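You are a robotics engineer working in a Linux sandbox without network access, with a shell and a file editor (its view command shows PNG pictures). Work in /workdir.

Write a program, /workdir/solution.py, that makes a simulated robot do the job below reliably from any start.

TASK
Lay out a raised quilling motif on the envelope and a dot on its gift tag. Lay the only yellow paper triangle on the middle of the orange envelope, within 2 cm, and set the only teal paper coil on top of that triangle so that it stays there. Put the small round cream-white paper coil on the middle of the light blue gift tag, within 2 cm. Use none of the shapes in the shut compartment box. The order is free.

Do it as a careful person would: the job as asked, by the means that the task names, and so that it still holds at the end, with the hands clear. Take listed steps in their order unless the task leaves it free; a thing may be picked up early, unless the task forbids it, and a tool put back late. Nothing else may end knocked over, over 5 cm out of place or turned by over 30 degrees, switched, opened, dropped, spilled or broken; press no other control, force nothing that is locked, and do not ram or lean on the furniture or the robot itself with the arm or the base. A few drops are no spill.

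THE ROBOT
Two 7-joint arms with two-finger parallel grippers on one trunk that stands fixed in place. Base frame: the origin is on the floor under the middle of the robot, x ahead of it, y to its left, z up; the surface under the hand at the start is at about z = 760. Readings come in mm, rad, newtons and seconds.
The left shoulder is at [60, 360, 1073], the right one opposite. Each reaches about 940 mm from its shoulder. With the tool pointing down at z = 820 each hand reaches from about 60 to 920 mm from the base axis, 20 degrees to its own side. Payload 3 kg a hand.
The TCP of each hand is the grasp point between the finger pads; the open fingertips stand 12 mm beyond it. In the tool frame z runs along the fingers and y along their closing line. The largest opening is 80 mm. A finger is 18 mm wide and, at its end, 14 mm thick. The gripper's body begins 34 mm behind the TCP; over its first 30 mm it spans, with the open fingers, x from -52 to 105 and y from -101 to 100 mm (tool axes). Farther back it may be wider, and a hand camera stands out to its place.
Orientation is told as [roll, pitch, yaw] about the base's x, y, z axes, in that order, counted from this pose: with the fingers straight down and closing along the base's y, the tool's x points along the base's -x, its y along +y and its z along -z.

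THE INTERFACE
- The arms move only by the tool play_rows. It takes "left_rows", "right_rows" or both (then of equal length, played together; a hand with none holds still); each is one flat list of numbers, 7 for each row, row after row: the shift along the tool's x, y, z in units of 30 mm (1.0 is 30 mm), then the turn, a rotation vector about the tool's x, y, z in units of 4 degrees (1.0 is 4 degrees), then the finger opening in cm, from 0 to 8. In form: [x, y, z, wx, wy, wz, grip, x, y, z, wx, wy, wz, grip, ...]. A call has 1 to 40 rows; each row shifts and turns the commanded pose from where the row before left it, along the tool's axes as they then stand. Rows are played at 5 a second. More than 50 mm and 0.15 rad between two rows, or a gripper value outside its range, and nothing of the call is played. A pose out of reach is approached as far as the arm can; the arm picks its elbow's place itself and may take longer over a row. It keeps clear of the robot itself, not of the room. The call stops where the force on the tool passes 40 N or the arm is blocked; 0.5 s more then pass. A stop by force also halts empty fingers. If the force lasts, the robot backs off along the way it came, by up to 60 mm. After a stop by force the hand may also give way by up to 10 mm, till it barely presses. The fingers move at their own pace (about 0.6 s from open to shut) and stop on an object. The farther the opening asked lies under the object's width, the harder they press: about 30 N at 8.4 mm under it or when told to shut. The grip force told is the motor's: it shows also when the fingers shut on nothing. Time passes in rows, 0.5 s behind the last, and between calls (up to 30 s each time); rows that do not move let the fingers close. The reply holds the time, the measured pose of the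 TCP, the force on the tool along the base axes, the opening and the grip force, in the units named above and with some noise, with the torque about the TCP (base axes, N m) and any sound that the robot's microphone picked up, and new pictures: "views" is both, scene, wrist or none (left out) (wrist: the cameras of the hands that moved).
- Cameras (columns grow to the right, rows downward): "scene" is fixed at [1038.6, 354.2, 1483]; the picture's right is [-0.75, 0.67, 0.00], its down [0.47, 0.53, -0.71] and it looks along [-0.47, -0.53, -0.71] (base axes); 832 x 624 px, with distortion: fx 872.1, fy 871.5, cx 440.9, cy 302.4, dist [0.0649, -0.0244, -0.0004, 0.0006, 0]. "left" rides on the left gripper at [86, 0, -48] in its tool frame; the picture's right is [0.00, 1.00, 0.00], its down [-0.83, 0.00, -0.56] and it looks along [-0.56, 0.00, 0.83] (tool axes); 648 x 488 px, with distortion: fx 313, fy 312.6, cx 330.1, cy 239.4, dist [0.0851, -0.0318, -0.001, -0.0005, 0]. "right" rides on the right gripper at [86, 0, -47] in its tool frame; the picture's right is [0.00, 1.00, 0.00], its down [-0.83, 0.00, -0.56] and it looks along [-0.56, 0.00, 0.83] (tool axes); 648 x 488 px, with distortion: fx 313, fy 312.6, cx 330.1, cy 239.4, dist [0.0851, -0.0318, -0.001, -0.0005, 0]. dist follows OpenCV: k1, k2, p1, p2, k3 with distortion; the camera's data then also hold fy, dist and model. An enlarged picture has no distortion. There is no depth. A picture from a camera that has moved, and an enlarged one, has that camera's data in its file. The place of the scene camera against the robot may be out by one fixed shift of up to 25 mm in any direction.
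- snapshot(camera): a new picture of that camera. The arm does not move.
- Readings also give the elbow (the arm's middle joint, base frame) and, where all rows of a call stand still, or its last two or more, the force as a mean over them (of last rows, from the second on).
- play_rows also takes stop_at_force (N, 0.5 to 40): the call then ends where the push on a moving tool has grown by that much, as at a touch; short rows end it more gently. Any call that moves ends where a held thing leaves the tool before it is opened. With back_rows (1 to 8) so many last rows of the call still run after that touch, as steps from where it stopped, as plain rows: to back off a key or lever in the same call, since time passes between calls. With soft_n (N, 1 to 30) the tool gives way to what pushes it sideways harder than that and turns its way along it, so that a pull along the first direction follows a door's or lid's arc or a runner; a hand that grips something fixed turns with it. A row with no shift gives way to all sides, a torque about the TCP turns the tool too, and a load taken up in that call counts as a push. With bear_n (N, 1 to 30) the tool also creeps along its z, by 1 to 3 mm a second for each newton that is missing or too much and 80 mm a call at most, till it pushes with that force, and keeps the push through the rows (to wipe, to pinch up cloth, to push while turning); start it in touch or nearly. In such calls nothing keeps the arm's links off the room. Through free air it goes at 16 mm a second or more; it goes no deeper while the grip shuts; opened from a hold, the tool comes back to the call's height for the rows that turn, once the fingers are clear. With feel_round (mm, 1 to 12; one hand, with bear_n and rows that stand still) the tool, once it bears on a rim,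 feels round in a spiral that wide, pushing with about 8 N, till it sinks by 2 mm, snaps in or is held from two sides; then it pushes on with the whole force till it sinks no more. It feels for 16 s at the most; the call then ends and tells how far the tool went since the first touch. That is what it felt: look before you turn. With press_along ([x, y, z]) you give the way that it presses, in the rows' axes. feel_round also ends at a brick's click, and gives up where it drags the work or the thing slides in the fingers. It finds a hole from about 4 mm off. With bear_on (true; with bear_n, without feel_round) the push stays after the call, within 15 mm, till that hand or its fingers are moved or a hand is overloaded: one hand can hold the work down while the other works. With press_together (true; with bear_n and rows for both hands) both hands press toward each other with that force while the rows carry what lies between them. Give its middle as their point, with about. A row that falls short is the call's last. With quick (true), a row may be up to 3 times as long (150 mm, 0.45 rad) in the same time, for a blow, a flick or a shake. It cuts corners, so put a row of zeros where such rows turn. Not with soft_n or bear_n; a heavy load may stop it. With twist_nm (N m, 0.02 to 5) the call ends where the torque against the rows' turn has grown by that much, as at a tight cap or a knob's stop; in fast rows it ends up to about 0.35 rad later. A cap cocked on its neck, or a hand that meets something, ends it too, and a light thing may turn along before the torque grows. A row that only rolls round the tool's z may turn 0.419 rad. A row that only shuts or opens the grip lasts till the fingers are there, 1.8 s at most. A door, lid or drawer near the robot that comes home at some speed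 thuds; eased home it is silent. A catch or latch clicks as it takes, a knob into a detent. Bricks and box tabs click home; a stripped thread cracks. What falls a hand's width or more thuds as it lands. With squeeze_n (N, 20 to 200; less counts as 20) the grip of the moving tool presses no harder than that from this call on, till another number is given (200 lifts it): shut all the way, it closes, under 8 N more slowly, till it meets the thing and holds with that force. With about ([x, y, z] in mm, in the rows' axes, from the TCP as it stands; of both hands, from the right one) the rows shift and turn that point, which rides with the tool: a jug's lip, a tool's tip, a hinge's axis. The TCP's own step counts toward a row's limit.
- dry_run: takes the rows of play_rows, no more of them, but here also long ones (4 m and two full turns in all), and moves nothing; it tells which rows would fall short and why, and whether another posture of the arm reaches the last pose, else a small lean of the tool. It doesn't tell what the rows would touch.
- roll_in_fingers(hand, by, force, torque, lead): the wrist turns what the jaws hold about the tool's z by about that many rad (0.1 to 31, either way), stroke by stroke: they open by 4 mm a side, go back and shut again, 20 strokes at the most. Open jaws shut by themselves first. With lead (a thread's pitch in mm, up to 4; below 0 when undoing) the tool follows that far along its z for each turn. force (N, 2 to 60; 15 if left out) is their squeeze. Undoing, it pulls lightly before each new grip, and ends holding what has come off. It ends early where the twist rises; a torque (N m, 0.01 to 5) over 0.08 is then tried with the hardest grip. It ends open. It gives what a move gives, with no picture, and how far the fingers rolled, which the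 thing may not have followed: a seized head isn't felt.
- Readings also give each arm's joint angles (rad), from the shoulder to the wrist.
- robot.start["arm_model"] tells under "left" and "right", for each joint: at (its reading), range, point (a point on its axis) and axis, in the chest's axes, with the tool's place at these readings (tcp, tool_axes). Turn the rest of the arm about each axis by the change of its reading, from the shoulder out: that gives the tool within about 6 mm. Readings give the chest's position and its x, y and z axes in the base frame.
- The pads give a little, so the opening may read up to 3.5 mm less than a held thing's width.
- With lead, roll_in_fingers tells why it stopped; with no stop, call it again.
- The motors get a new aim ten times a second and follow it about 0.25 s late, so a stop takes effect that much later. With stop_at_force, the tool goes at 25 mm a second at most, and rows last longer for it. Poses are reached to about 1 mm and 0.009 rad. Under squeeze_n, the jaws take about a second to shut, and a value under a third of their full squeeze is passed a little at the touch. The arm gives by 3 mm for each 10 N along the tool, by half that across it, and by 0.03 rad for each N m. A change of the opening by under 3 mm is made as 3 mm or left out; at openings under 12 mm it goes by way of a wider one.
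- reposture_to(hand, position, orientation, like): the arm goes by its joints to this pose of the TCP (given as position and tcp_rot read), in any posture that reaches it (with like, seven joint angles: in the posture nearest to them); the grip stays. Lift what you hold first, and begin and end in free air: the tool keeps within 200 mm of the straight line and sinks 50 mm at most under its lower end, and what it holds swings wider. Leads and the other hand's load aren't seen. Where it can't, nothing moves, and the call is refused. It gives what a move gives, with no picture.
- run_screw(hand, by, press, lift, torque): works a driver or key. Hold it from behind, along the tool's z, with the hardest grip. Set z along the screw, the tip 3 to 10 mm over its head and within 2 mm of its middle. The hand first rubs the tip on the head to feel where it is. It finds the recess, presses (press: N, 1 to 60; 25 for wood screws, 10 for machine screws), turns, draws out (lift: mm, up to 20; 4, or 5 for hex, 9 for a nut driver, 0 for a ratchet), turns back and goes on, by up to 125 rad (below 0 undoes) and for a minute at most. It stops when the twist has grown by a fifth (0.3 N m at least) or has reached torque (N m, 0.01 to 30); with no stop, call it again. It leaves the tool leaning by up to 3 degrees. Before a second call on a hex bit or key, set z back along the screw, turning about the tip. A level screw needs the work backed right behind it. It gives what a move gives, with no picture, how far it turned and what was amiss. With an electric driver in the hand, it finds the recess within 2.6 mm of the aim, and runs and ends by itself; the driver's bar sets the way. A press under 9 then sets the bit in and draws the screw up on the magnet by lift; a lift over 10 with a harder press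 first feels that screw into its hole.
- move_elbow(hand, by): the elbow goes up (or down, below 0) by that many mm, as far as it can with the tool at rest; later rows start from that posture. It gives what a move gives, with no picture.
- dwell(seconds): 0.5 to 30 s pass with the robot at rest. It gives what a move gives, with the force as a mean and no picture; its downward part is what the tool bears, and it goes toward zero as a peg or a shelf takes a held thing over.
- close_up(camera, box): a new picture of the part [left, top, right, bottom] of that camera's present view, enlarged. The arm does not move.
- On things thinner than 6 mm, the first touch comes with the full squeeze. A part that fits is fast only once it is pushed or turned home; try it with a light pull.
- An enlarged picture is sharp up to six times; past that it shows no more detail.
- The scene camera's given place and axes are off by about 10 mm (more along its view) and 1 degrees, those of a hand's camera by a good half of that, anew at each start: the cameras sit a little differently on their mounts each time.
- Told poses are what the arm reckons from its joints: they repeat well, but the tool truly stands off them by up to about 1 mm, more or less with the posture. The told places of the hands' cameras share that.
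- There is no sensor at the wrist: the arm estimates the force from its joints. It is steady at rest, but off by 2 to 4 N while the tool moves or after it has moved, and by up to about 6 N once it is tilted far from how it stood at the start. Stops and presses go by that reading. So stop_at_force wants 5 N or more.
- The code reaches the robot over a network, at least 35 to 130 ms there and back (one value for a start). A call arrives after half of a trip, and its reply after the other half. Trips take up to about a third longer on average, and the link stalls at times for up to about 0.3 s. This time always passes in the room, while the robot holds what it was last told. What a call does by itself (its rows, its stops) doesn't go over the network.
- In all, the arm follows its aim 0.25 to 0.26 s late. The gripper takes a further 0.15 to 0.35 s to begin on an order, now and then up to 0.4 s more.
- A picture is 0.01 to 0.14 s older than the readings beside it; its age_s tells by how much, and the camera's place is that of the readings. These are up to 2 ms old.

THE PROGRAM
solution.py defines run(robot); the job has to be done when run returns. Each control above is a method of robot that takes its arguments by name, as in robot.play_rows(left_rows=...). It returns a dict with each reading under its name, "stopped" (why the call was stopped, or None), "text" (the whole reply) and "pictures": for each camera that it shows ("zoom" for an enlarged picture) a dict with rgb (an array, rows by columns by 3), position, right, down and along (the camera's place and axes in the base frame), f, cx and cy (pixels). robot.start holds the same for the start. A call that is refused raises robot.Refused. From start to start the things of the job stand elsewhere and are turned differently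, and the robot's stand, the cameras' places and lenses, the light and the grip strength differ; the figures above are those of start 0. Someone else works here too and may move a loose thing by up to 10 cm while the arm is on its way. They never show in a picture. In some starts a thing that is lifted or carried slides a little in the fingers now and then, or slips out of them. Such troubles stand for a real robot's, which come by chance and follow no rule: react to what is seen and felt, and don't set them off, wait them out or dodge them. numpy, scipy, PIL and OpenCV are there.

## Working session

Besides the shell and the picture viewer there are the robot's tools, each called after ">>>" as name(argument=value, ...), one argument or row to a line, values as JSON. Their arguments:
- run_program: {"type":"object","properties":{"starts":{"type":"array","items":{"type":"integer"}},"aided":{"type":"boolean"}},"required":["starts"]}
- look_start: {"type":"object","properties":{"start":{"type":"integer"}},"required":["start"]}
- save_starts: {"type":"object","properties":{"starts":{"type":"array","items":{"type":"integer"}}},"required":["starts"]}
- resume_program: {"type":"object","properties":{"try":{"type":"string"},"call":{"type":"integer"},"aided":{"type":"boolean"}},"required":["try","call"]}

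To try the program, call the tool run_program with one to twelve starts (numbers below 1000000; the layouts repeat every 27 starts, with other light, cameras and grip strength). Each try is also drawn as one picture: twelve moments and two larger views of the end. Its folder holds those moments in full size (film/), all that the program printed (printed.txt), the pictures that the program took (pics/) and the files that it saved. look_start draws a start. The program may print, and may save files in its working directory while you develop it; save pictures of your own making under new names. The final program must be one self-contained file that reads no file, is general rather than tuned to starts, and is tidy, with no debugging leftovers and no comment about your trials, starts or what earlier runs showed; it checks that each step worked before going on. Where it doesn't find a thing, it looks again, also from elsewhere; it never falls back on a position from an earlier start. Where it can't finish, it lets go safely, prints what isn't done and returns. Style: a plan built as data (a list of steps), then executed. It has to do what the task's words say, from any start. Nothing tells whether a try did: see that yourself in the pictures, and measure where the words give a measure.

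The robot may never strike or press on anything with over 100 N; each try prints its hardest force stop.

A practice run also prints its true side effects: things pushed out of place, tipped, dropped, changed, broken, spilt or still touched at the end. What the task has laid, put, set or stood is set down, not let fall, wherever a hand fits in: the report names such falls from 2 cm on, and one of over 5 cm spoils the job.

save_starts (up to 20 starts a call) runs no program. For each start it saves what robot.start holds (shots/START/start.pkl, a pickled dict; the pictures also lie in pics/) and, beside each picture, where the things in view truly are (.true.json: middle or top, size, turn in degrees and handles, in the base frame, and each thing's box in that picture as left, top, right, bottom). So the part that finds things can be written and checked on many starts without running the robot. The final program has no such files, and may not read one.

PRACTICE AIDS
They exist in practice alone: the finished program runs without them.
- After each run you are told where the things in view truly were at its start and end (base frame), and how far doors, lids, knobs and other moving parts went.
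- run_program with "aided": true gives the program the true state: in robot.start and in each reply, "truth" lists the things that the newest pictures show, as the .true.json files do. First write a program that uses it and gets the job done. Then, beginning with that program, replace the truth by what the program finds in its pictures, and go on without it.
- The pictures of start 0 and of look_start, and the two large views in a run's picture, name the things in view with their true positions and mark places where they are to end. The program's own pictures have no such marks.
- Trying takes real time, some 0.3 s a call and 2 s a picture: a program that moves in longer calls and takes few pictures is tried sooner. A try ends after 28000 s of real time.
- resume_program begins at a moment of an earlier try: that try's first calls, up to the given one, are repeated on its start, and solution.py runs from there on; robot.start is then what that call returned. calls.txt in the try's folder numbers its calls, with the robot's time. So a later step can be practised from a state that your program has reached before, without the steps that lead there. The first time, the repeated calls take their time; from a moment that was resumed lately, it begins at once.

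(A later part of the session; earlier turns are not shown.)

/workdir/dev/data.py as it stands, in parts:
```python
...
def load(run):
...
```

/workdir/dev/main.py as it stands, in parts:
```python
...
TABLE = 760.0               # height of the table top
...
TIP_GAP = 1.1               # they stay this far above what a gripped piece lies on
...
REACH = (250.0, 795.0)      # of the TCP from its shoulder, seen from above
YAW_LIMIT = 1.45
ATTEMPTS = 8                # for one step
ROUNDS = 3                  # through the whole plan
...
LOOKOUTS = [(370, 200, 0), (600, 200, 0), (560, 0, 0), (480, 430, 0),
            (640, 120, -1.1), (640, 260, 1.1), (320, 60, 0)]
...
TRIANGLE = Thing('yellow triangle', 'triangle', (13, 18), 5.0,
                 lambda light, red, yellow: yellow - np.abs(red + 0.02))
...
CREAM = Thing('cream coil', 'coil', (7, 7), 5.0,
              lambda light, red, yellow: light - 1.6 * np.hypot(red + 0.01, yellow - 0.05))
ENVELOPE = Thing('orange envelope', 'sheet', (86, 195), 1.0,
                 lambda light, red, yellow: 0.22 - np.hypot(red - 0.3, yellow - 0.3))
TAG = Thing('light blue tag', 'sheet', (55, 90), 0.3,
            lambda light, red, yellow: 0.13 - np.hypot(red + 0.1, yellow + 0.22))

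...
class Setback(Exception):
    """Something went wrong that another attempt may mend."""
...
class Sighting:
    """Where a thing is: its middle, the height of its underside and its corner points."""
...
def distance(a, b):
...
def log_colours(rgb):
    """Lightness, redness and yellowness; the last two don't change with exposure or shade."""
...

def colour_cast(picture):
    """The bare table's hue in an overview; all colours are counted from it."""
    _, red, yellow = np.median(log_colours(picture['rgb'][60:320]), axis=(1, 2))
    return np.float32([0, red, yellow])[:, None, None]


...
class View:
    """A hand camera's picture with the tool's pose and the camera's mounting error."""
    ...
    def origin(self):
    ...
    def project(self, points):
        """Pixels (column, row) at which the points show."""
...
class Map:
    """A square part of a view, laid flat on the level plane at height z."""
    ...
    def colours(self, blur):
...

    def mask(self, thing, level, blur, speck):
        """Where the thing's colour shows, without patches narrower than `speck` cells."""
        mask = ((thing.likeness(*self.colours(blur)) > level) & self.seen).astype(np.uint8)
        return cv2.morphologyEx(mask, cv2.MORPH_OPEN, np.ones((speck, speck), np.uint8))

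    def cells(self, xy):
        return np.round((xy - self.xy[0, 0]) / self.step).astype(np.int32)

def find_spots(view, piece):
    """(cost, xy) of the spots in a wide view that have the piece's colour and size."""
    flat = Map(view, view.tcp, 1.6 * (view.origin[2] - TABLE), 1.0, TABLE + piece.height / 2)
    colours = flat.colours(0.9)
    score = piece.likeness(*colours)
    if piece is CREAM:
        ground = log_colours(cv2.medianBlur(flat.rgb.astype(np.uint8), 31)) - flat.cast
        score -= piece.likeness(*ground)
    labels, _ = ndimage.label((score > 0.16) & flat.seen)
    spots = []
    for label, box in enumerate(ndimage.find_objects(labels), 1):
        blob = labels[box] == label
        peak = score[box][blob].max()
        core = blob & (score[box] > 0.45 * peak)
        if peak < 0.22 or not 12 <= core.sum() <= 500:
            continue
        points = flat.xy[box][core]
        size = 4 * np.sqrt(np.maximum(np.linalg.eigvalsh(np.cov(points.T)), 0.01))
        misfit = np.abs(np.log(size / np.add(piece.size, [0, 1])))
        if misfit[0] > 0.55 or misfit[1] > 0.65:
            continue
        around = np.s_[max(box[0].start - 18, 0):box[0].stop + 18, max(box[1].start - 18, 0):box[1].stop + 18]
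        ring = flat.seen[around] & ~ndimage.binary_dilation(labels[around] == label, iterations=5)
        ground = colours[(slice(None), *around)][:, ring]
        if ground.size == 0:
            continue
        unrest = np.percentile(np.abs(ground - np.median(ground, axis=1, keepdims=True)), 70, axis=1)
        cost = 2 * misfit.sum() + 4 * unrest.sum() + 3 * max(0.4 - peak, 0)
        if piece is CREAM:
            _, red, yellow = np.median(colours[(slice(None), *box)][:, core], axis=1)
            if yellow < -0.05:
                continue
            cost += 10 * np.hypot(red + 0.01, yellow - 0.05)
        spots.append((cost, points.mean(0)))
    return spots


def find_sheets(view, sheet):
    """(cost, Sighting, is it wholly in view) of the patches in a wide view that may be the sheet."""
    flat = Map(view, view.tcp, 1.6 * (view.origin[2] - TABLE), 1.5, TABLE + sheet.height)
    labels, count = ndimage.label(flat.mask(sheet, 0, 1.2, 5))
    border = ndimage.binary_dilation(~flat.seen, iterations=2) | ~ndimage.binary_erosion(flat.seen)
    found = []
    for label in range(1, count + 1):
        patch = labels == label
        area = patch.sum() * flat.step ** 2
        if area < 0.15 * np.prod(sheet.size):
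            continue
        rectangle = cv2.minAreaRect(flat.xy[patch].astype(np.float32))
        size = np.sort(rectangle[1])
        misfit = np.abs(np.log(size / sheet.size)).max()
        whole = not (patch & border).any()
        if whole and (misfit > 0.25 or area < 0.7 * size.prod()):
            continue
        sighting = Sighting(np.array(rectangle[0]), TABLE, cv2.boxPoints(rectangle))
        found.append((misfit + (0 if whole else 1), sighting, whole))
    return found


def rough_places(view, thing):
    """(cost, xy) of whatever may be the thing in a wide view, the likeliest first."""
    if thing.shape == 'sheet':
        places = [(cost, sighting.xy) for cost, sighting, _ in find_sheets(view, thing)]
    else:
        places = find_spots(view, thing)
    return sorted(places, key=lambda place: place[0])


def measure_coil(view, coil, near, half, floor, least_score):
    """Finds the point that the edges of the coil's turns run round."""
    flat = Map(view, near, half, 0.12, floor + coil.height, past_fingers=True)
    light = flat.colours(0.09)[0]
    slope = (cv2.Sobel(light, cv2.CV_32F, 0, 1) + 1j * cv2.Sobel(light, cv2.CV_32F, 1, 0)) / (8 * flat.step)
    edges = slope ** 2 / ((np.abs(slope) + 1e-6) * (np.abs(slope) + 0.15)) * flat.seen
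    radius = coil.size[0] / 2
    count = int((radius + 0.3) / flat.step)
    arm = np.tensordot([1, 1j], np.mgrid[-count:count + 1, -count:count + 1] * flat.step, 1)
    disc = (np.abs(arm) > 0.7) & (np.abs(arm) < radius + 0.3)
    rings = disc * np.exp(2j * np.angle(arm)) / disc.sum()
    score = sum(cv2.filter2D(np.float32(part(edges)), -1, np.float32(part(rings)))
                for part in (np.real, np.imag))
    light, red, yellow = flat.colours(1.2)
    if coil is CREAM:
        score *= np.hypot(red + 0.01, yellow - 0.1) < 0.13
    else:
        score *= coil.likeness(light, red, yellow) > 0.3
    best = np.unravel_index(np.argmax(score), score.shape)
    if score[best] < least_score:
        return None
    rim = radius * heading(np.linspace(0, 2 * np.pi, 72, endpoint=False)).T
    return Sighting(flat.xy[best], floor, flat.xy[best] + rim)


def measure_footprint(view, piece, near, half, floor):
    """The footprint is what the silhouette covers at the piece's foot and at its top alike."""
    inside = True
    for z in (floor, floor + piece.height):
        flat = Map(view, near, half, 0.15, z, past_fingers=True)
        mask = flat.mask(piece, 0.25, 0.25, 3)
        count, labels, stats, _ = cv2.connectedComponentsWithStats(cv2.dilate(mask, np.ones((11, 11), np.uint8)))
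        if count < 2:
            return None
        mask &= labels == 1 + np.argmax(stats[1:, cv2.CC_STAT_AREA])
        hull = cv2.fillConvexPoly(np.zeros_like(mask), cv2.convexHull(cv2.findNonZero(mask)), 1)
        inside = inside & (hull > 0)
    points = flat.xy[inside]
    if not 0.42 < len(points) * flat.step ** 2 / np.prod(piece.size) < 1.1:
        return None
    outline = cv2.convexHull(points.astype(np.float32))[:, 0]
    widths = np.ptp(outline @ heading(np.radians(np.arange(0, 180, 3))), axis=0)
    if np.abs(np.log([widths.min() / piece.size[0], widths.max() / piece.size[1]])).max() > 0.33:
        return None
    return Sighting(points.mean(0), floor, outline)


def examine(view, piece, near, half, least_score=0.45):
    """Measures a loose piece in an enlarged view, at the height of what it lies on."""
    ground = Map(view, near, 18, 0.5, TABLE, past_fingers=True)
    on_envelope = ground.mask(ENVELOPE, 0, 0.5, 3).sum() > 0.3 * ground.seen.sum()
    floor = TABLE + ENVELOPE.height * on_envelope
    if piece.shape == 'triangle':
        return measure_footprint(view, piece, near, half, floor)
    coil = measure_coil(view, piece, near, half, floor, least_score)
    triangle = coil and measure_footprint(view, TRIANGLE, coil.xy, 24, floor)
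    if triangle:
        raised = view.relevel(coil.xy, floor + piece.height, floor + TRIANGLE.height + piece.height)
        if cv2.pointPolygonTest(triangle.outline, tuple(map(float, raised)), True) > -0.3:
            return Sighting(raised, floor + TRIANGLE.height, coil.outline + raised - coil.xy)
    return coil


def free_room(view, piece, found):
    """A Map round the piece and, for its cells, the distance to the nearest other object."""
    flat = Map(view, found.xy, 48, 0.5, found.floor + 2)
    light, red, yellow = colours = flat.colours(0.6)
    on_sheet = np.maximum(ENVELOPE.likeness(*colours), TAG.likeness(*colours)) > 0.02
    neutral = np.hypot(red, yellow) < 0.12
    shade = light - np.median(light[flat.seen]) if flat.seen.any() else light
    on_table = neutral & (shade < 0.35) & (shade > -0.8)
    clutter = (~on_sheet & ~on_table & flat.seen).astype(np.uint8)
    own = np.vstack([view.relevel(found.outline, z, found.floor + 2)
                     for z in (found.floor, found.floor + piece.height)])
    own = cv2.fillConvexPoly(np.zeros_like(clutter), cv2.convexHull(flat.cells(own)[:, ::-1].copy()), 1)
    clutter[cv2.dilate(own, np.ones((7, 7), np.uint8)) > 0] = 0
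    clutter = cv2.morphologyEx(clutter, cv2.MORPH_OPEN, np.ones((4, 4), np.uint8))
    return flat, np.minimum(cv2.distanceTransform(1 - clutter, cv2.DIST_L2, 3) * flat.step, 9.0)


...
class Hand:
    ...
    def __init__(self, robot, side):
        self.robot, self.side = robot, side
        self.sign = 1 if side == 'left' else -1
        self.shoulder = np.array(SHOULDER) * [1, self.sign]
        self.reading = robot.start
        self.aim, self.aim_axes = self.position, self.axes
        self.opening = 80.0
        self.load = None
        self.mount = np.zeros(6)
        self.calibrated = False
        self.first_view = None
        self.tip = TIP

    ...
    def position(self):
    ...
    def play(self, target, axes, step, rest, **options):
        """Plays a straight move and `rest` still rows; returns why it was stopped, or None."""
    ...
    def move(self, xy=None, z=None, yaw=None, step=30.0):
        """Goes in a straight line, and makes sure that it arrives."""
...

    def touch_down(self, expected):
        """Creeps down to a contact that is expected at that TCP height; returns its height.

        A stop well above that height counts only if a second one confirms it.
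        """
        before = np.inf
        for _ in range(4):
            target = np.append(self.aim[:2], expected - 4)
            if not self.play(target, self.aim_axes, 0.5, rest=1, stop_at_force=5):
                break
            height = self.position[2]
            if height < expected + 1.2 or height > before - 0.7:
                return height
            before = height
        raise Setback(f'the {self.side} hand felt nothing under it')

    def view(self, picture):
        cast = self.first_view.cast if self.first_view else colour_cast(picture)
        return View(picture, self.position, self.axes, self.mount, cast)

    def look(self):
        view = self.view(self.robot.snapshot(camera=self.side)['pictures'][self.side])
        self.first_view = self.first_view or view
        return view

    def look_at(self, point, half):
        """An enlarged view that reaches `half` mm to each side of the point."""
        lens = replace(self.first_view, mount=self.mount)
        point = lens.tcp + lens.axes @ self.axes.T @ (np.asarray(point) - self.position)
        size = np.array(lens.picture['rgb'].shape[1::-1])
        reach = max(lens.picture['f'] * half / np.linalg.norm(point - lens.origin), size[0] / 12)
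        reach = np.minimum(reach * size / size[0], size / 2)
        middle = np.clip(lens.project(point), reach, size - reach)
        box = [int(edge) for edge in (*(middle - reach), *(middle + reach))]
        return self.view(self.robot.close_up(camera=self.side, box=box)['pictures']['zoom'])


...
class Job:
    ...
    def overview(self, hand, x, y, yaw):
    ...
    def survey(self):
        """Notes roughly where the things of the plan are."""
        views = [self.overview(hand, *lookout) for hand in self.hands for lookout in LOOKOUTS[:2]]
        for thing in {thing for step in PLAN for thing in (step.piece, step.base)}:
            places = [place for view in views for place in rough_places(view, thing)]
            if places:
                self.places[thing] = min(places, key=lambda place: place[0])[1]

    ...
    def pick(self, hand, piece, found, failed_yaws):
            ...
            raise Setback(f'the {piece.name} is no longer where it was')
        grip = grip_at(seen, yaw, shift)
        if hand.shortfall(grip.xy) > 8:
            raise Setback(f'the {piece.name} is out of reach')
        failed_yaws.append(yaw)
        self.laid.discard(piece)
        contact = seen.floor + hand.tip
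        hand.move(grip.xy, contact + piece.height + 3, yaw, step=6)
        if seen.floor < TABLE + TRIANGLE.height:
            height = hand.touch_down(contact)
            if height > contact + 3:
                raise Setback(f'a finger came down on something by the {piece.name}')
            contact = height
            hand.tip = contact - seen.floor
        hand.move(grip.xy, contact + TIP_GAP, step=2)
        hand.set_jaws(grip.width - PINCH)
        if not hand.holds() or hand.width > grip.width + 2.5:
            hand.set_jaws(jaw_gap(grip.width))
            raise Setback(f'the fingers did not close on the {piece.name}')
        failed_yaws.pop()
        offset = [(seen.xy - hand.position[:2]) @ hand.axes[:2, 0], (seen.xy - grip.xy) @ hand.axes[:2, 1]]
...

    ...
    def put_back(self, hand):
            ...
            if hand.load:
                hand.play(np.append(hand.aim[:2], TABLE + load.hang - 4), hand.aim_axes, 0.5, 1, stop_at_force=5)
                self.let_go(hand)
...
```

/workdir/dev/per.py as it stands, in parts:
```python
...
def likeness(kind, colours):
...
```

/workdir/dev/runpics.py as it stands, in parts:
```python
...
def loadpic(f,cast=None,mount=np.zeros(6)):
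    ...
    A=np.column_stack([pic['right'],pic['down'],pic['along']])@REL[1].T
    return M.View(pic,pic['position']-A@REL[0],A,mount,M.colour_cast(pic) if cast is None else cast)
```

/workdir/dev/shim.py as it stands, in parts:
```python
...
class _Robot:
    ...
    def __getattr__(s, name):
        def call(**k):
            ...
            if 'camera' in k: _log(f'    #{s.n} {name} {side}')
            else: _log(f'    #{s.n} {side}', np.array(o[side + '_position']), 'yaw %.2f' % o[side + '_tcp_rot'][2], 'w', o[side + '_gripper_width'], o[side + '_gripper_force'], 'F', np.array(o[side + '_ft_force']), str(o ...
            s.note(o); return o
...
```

>>> run_program(
  starts=[4],
  aided=true,
)

```text
start 4: the program ran to its end; ended at 128 s after 63 calls; force stops 5, the hardest at 40 N; side effects: none; picture: runs/012_start4/film.png
truly, at the start (base frame, mm): quilled triangle middle [468.0, 66.0, 762.0], turned -90.0 degrees; gift envelope middle [650.0, 0.0, 760.0], turned -91.0 degrees; quilled coil middle [524.0, 25.0, 762.0], turned -76.0 degrees; quilled coil middle [333.0, -215.0, 762.0], turned -172.0 degrees; gift tag middle [565.0, -302.0, 760.0], turned -93.0 degrees; quilled triangle middle [621.0, 143.0, 762.0], turned -90.0 degrees; orange envelope end middle [651.0, 74.0, 760.0], turned to 0.1 degrees (shut 0.0, open 70.0); quilled triangle middle [723.0, 46.0, 762.0], turned -90.0 degrees; quilled triangle middle [703.0, 16.0, 762.0], turned -90.0 degrees; craft glue nozzle middle [593.0, -22.0, 772.0], turned -20.0 degrees; quilled triangle middle [744.0, 28.0, 762.0], turned -90.0 degrees; craft glue tip cap middle [620.0, -300.0, 767.0], turned -90.0 degrees; quilled triangle middle [753.0, 5.0, 762.0], turned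 -90.0 degrees; green envelope end middle [596.0, -579.0, 760.0], turned to 0.1 degrees (shut 0.0, open 70.0); gift tag middle [690.0, -400.0, 760.0], turned -82.0 degrees; quilled triangle middle [743.0, -24.0, 762.0], turned -90.0 degrees
truly, at the end (base frame, mm): quilled triangle middle [468.0, 66.0, 762.0], turned -90.0 degrees; gift envelope middle [650.0, 0.0, 760.0], turned -91.0 degrees; quilled coil middle [524.0, 25.0, 762.0], turned -76.0 degrees; quilled coil middle [333.0, -215.0, 762.0], turned -172.0 degrees; gift tag middle [565.0, -302.0, 760.0], turned -93.0 degrees; craft glue tip cap middle [620.0, -300.0, 767.0], turned -90.0 degrees; orange envelope flap middle [649.0, -84.0, 760.0], turned to -0.0 degrees (shut 0.0, open 178.0); orange envelope end middle [649.0, -74.0, 761.0], turned to -0.6 degrees (shut 0.0, open 70.0); gift tag middle [690.0, -400.0, 760.0], turned -82.0 degrees; quilled triangle middle [621.0, 143.0, 762.0], turned -90.0 degrees; quilled triangle middle [750.0, -50.0, 763.0], turned -90.0 degrees; orange envelope end middle [651.0, 74.0, 760.0], turned to 0.1 degrees (shut 0.0, open 70.0); craft glue bottle middle [578.0, -65.0, 772.0], turned -20.0 degrees; quilled triangle middle [743.0, -24.0, 762.0], turned -90.0 degrees; quilled triangle middle [723.0, 46.0, 762.0], turned -90.0 degrees; craft glue nozzle middle [593.0, -22.0, 772.0], turned -20.0 degrees
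truly, parts that move: orange envelope end turns from 0 (shut) to 70 (open) degrees: 0.1 at the start, 0.1 to 0.1 on the way, 0.1 at the end; green envelope end turns from 0 (shut) to 70 (open) degrees: 0.1 at the start, 0.1 to 0.1 on the way, 0.1 at the end; orange envelope end turns from 0 (shut) to 70 (open) degrees: 0.1 at the start, 0.1 to 0.1 on the way, 0.1 at the end; orange envelope end turns from 0 (shut) to 70 (open) degrees: -0.6 at the start, -0.6 to -0.6 on the way, -0.6 at the end; orange envelope flap turns from 0 (shut) to 178 (open) degrees: -0 at the start, -0 to -0 on the way, -0 at the end
0.5 [ 334.1 -260.2  772.4] [-1.1, -0.6, 2.2] stopped in row 18 (right hand): the force on the tool changed by as much as was asked; the commanded pose now lies on the row's li 15.2
0.5 [ 334.2 -259.8  772.3] [-0.4, -1.1, 0.6] stopped in row 14 (right hand): the force on the tool passed its limit at 40 N (the readings are from after the stop); the command 19.8
0.3 [ 333.7 -260.2  772.3] [0.9, -0.7, 1.3] stopped in row 23 (right hand): the force on the tool passed its limit at 40 N (the readings are from after the stop); the command 26.2
0.3 [ 333.5 -259.9  772.5] [1.5, -1.2, 0.5] stopped in row 23 (right hand): the force on the tool passed its limit at 40 N (the readings are from after the stop); the command 32.6
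0.2 [ 333.8 -260.4  772.3] [0.2, -0.5, 2.0] stopped in row 31 (right hand): the force on the tool passed its limit at 40 N (the readings are from after the stop); the command 40.6
[(773.9, 3.0), (773.0, 2.8), (773.0, 2.8), (773.0, 2.9), (773.0, 2.9), (773.0, 2.8), (772.3, 1.9)] stopped in row 3 (right hand): the force on the tool passed its limit at 40 N (the readings are from after the stop); the commanded pose is now the measured one
0.5 [ 700.1 -230.1  772.2] [-0.5, -0.3, 1.8] stopped in row 22 (right hand): the force on the tool changed by as much as was asked; the commanded pose now lies on the row's li 65.5
0.5 [ 699.9 -230.1  772.2] [0.4, -0.2, 1.3] stopped in row 16 (right hand): the force on the tool changed by as much as was asked; the commanded pose now lies on the row's li 70.7
0.3 [ 700.  -230.2  772.2] [0.2, 0.5, 2.4] stopped in row 24 (right hand): the force on the tool changed by as much as was asked; the commanded pose now lies on the row's li 77.4
0.3 [ 700.7 -230.1  772.2] [0.0, -0.5, 1.7] stopped in row 26 (right hand): the force on the tool changed by as much as was asked; the commanded pose now lies on the row's li 84.5
0.2 [ 699.7 -229.7  772.2] [0.0, -0.4, 1.8] stopped in row 35 (right hand): the force on the tool changed by as much as was asked; the commanded pose now lies on the row's li 93.3
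[(773.5, 2.9), (773.5, 2.8), (772.3, 3.2), (772.3, 3.2), (772.3, 3.1), (772.3, 3.2), (772.3, 3.2), (772.0, 5.1), (772.0, 5.2), (772.0, 5.3), (772.0, 5.4), (772.0, 5.4), (772.0, 5.8), (772.0, 5.8), (772.0, 8.0), (772.0, 8.0), (772.0, 8.1), (772.0, 8.0), (772.0, 8.0), (772.0, 10.1), (772.0, 10.1), (772.0, 10.1), (772.0, 10.1), (772.0, 10.2), (772.0, 12.3)] None
```

```bash
cd /workdir; python3 - <<'E'
s=open('dev/main.py').read()
def rep(a,b,n=1):
    global s
    assert s.count(a)==n,(s.count(a),a)
    s=s.replace(a,b)
rep("""lambda light, red, yellow: 0.22 - np.hypot(red - 0.3, yellow - 0.3))""",
    """lambda light, red, yellow: np.minimum(red, yellow + 0.05) * (yellow < 0.6))""")
rep("""lambda light, red, yellow: 0.13 - np.hypot(red + 0.1, yellow + 0.22))""",
    """lambda light, red, yellow: (-yellow - 0.5 * red) * (np.abs(red + 0.11) < 0.15))""")
rep("YAW_LIMIT = 1.45\n","FOLDED = 380.0              # nearer to its shoulder, a hand meets the table too hard to feel for it\nYAW_LIMIT = 1.45\n")
rep('''def colour_cast(picture):
    """The bare table's hue in an overview; all colours are counted from it."""
    _, red, yellow = np.median(log_colours(picture['rgb'][60:320]), axis=(1, 2))
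    return np.float32([0, red, yellow])[:, None, None]
''','''def colour_cast(pictures):
    """The bare table's hue in a camera's overviews; all colours are counted from it."""
    _, red, yellow = np.mean([np.median(log_colours(picture['rgb'][40:280]), axis=(1, 2))
                              for picture in pictures], axis=0)
    return np.float32([0, red, yellow])[:, None, None]
''')
rep('''    def mask(self, thing, level, blur, speck):
        """Where the thing's colour shows, without patches narrower than `speck` cells."""
        mask = ((thing.likeness(*self.colours(blur)) > level) & self.seen).astype(np.uint8)
        return cv2.morphologyEx(mask, cv2.MORPH_OPEN, np.ones((speck, speck), np.uint8))

''','')
rep('''def find_spots(view, piece):''','''def without_specks(mask, cells):
    return cv2.morphologyEx(mask.astype(np.uint8), cv2.MORPH_OPEN, np.ones((cells, cells), np.uint8))


def grown(mask, cells):
    return cv2.dilate(mask.astype(np.uint8), np.ones((2 * cells + 1,) * 2, np.uint8)) > 0


def find_spots(view, piece):''')
rep('''    score = piece.likeness(*colours)
    if piece is CREAM:
        ground = log_colours(cv2.medianBlur(flat.rgb.astype(np.uint8), 31)) - flat.cast
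        score -= piece.likeness(*ground)
''','''    backdrop = piece.likeness(*(log_colours(cv2.medianBlur(flat.rgb.astype(np.uint8), 35)) - flat.cast))
    score = piece.likeness(*colours) - np.maximum(backdrop, 0)
''')
rep("~ndimage.binary_dilation(labels[around] == label, iterations=5)","~grown(labels[around] == label, 4)")
rep("if yellow < -0.05:","if yellow < -0.08:")
a=s.index('def find_sheets'); b=s.index('def rough_places')
s=s[:a]+'''def find_sheets(view, sheet):
    """(cost, Sighting, is it wholly in view) of the patches in a wide view that may be the sheet.

    The light's hue varies over the table, so the patches are cut out at several levels.
    """
    flat = Map(view, view.tcp, 1.6 * (view.origin[2] - TABLE), 1.5, TABLE + sheet.height)
    score = sheet.likeness(*flat.colours(1.2))
    border = ~ndimage.binary_erosion(flat.seen, iterations=3)
    found = []
    for level in np.arange(0.06, 0.3, 0.03):
        labels, _ = ndimage.label(without_specks((score > level) & flat.seen, 5))
        areas = np.bincount(labels.ravel()) * flat.step ** 2
        for label in 1 + np.flatnonzero(np.abs(areas[1:] / np.prod(sheet.size) - 0.8) < 0.65):
            patch = labels == label
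            ring = grown(patch, 6) & ~grown(patch, 2) & flat.seen
            if not ring.any() or np.median(score[patch]) - np.median(score[ring]) < 0.13:
                continue
            rectangle = cv2.minAreaRect(flat.xy[patch].astype(np.float32))
            size = np.sort(rectangle[1]) + flat.step
            misfit, fill = np.abs(np.log(size / sheet.size)).max(), areas[label] / size.prod()
            whole = not (patch & border).any()
            if not whole or (misfit < 0.22 and fill > 0.75):
                sighting = Sighting(np.array(rectangle[0]), TABLE, cv2.boxPoints(rectangle))
                found.append((misfit + 1 - fill + (0 if whole else 1), sighting, whole))
    found.sort(key=lambda entry: entry[0])
    return [entry for index, entry in enumerate(found)
            if all(distance(entry[1].xy, better[1].xy) > sheet.size[0] for better in found[:index])]


'''+s[b:]
rep("score *= np.hypot(red + 0.01, yellow - 0.1) < 0.13","score *= (np.abs(red) < 0.13) & (np.abs(yellow - 0.1) < 0.19)")
rep('''        mask = flat.mask(piece, 0.25, 0.25, 3)
        count, labels, stats, _ = cv2.connectedComponentsWithStats(cv2.dilate(mask, np.ones((11, 11), np.uint8)))
        if count < 2:
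            return None
        mask &= labels == 1 + np.argmax(stats[1:, cv2.CC_STAT_AREA])
''','''        score = piece.likeness(*flat.colours(0.25))
        mask = without_specks((score > 0.22 + max(np.median(score), 0)) & flat.seen, 3)
        labels, count = ndimage.label(grown(mask, 5))
        if count == 0:
            return None
        mask &= labels == 1 + np.argmax(np.bincount(labels[mask > 0])[1:])
''')
rep("on_envelope = ground.mask(ENVELOPE, 0, 0.5, 3).sum() > 0.3 * ground.seen.sum()","on_envelope = np.mean(ENVELOPE.likeness(*ground.colours(0.5)) > 0.15) > 0.3")
rep("TAG.likeness(*colours)) > 0.02","TAG.likeness(*colours)) > 0.12")
rep("neutral = np.hypot(red, yellow) < 0.12","neutral = np.hypot(red, yellow) < 0.14")
rep('''    clutter = (~on_sheet & ~on_table & flat.seen).astype(np.uint8)
''','')
rep('''    own = cv2.fillConvexPoly(np.zeros_like(clutter), cv2.convexHull(flat.cells(own)[:, ::-1].copy()), 1)
    clutter[cv2.dilate(own, np.ones((7, 7), np.uint8)) > 0] = 0
    clutter = cv2.morphologyEx(clutter, cv2.MORPH_OPEN, np.ones((4, 4), np.uint8))
''','''    own = cv2.fillConvexPoly(np.zeros(light.shape, np.uint8), cv2.convexHull(flat.cells(own)[:, ::-1].copy()), 1)
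    clutter = without_specks(flat.seen & ~on_sheet & ~on_table & ~grown(own, 3), 4)
''')
rep("        self.first_view = None\n","        self.cast = None\n        self.last_view = None\n")
rep('''        cast = self.first_view.cast if self.first_view else colour_cast(picture)
        return View(picture, self.position, self.axes, self.mount, cast)
''','''        return View(picture, self.position, self.axes, self.mount, self.cast)
''')
rep('''        view = self.view(self.robot.snapshot(camera=self.side)['pictures'][self.side])
        self.first_view = self.first_view or view
        return view
''','''        self.last_view = self.view(self.robot.snapshot(camera=self.side)['pictures'][self.side])
        return self.last_view
''')
rep("replace(self.first_view, mount=self.mount)","replace(self.last_view, mount=self.mount)")
rep('''        views = [self.overview(hand, *lookout) for hand in self.hands for lookout in LOOKOUTS[:2]]
''','''        views = []
        for hand in self.hands:
            overviews = [self.overview(hand, *lookout) for lookout in LOOKOUTS[:2]]
            hand.cast = colour_cast([view.picture for view in overviews])
            views += [replace(view, cast=hand.cast) for view in overviews]
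''')
a=s.index('    def touch_down'); b=s.index('    def view(self, picture)')
s=s[:a]+'''    def creep(self, lowest):
        """Goes slowly down to that TCP height; returns the height of a contact on the way, or None.

        The force reading is coarse, so a stop far above `lowest` has to repeat to count.
        """
        before = np.inf
        while self.play(np.append(self.aim[:2], lowest), self.aim_axes, 0.5, rest=1, stop_at_force=5):
            height = self.position[2]
            if height < lowest + 5.2 or height > before - 0.7:
                return height
            before = height
        return None

    def touch_down(self, expected):
        """Creeps to a contact that is expected at that TCP height; returns its height."""
        height = self.creep(expected - 4)
        if height is None:
            raise Setback(f'the {self.side} hand felt nothing under it')
        return height

'''+s[b:]
rep('''        if seen.floor < TABLE + TRIANGLE.height:
            height = hand.touch_down(contact)
            if height > contact + 3:
                raise Setback(f'a finger came down on something by the {piece.name}')
            contact = height
            hand.tip = contact - seen.floor
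        hand.move(grip.xy, contact + TIP_GAP, step=2)
''','''        if seen.floor < TABLE + TRIANGLE.height and distance(grip.xy, hand.shoulder) > FOLDED:
            height = hand.touch_down(contact)
        else:
            height = hand.creep(contact + TIP_GAP + 0.3)
        if height is not None:
            if height > contact + 3:
                raise Setback(f'a finger came down on something by the {piece.name}')
            hand.tip = height - seen.floor
            hand.move(grip.xy, height + TIP_GAP, step=2)
''')
rep("hand.play(np.append(hand.aim[:2], TABLE + load.hang - 4), hand.aim_axes, 0.5, 1, stop_at_force=5)","hand.creep(TABLE + load.hang)")
open('dev/main.py','w').write(s)
s=open('dev/shim.py').read()
s=s.replace("str(o['stopped'] or '')[:40]","str(o['stopped'] or '')[:75].replace('the force on the tool','F')")
open('dev/shim.py','w').write(s)
s=open('dev/runpics.py').read().replace("M.colour_cast(pic)","M.colour_cast([pic])")
s+='''
def runviews(run):
    fs=sorted(glob.glob(f'/workdir/runs/{run}/pics/*.png')); fs=[f for f in fs if '/000_' not in f]
    cast={s:M.colour_cast([loadpic(f).picture for f in [f for f in fs if f.endswith(s+'.png')][:2]]) for s in('left','right')}
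    return fs,cast
def truth0(run):
    import re
    return {m[0]:np.array(eval(m[1])) for m in re.findall(r'truth (\\w+) (\\[.*\\])',open(f'/workdir/runs/{run}/log.txt').read())}
'''
open('dev/runpics.py','w').write(s)
E
cd dev; cat > v8.py <<'E'
from runpics import *
import time,os
for run in sorted(os.path.basename(d) for d in glob.glob('/workdir/runs/011_*')):
    fs,cast=runviews(run); T=truth0(run); o=[]
    for f in fs:
        side=f.split('_')[-1][:-4]
        if side=='zoom': continue
        v=loadpic(f,cast[side])
        if v.tcp[2]<900: continue
        for k,th in(('tag',M.TAG),('env',M.ENVELOPE)):
            S=M.find_sheets(v,th); uv=v.project(T[k]); vis=40<uv[0]<600 and 30<uv[1]<300
            hit=[s for s in S if M.distance(s[1].xy,T[k])<th.size[1]/2]
            for s in S:
                if s not in hit[:1] if False else not any(s is h for h in hit): o.append(f'FALSE {f[-13:-4]} {k} {s[0]:.2f} {s[1].xy.round()} {s[2]}')
            if hit and hit[0][2]: o.append(f'{k[0]}{hit[0][0]:.2f}/{M.distance(hit[0][1].xy,T[k]):.0f}')
            elif vis: o.append(f'{"part" if hit else "MISS"}:{f[-13:-4]}{k}')
    print(run,*o)
E
time python3 v8.py
```

```text
011_start1 e0.05/8 t0.13/4 part:012_rightenv t0.14/4 part:031_rightenv t0.16/4 e0.03/3 e0.06/3 t0.15/4 e0.05/3
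011_start12 e0.03/5 t0.13/4 part:013_rightenv t0.12/9 e0.05/7 e0.04/4 t0.12/6 part:046_rightenv e0.04/4 t0.12/6 part:057_rightenv e0.06/7 part:061_rightenv t0.12/4 part:064_rightenv part:067_righttag e0.05/6 FALSE 069_right tag 1.70 [583.  40.] False t0.10/4 part:069_rightenv t0.13/5 t0.13/4 t0.13/6 part:100_rightenv e0.05/7 part:106_rightenv t0.14/4 part:109_rightenv part:111_righttag e0.05/7 t0.14/7 e0.03/6 t0.13/6 part:122_rightenv e0.03/4 t0.15/5 e0.03/4 t0.13/5 t0.15/8 t0.13/5 part:137_rightenv part:140_righttag part:140_rightenv t0.13/4 t0.13/4 part:146_rightenv FALSE 148_right tag 2.06 [586. -37.] False e0.03/6 FALSE 151_right env 2.31 [ 901. -357.] False t0.15/5 t0.14/5 e0.03/4 e0.05/3 t0.13/5 t0.12/4 t0.13/6 part:256_rightenv e0.06/7 part:260_rightenv t0.15/5 part:263_rightenv part:265_righttag e0.06/7 t0.15/7 e0.04/6 t0.13/5 part:273_rightenv e0.04/4 t0.15/4 e0.05/4 t0.14/8 t0.13/5 part:284_rightenv part:286_righttag part:286_rightenv part:288_rightenv t0.13/4 FALSE 293_right env 2.26 [ 901. -358.] False t0.15/4 t0.13/6 e0.04/4
011_start2 e0.03/7 t0.12/8 part:012_rightenv t0.12/4 t0.15/5 e0.03/6 e0.06/5 t0.14/5 e0.04/6
011_start4 part:/006_leftenv t0.13/9 t0.11/5 part:012_rightenv t0.11/3 t0.15/3 e0.03/2 e0.05/2 t0.14/3 e0.05/2
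011_start5 part:/006_leftenv t0.09/7 e0.03/4 t0.09/3 t0.11/3 t0.19/11 e0.03/1 part:117_righttag e0.06/3 part:139_righttag e0.08/1 t0.12/3 part:178_righttag e0.06/3
011_start7 e0.03/4 t0.11/5 e0.04/7 t0.11/4 part:033_rightenv t0.12/4 part:059_rightenv t0.13/4 e0.03/3 t0.12/3 e0.04/5 t0.11/5 part:149_rightenv t0.12/3 e0.04/5
real	0m37.478s
user	0m32.465s
sys	0m5.434s
```

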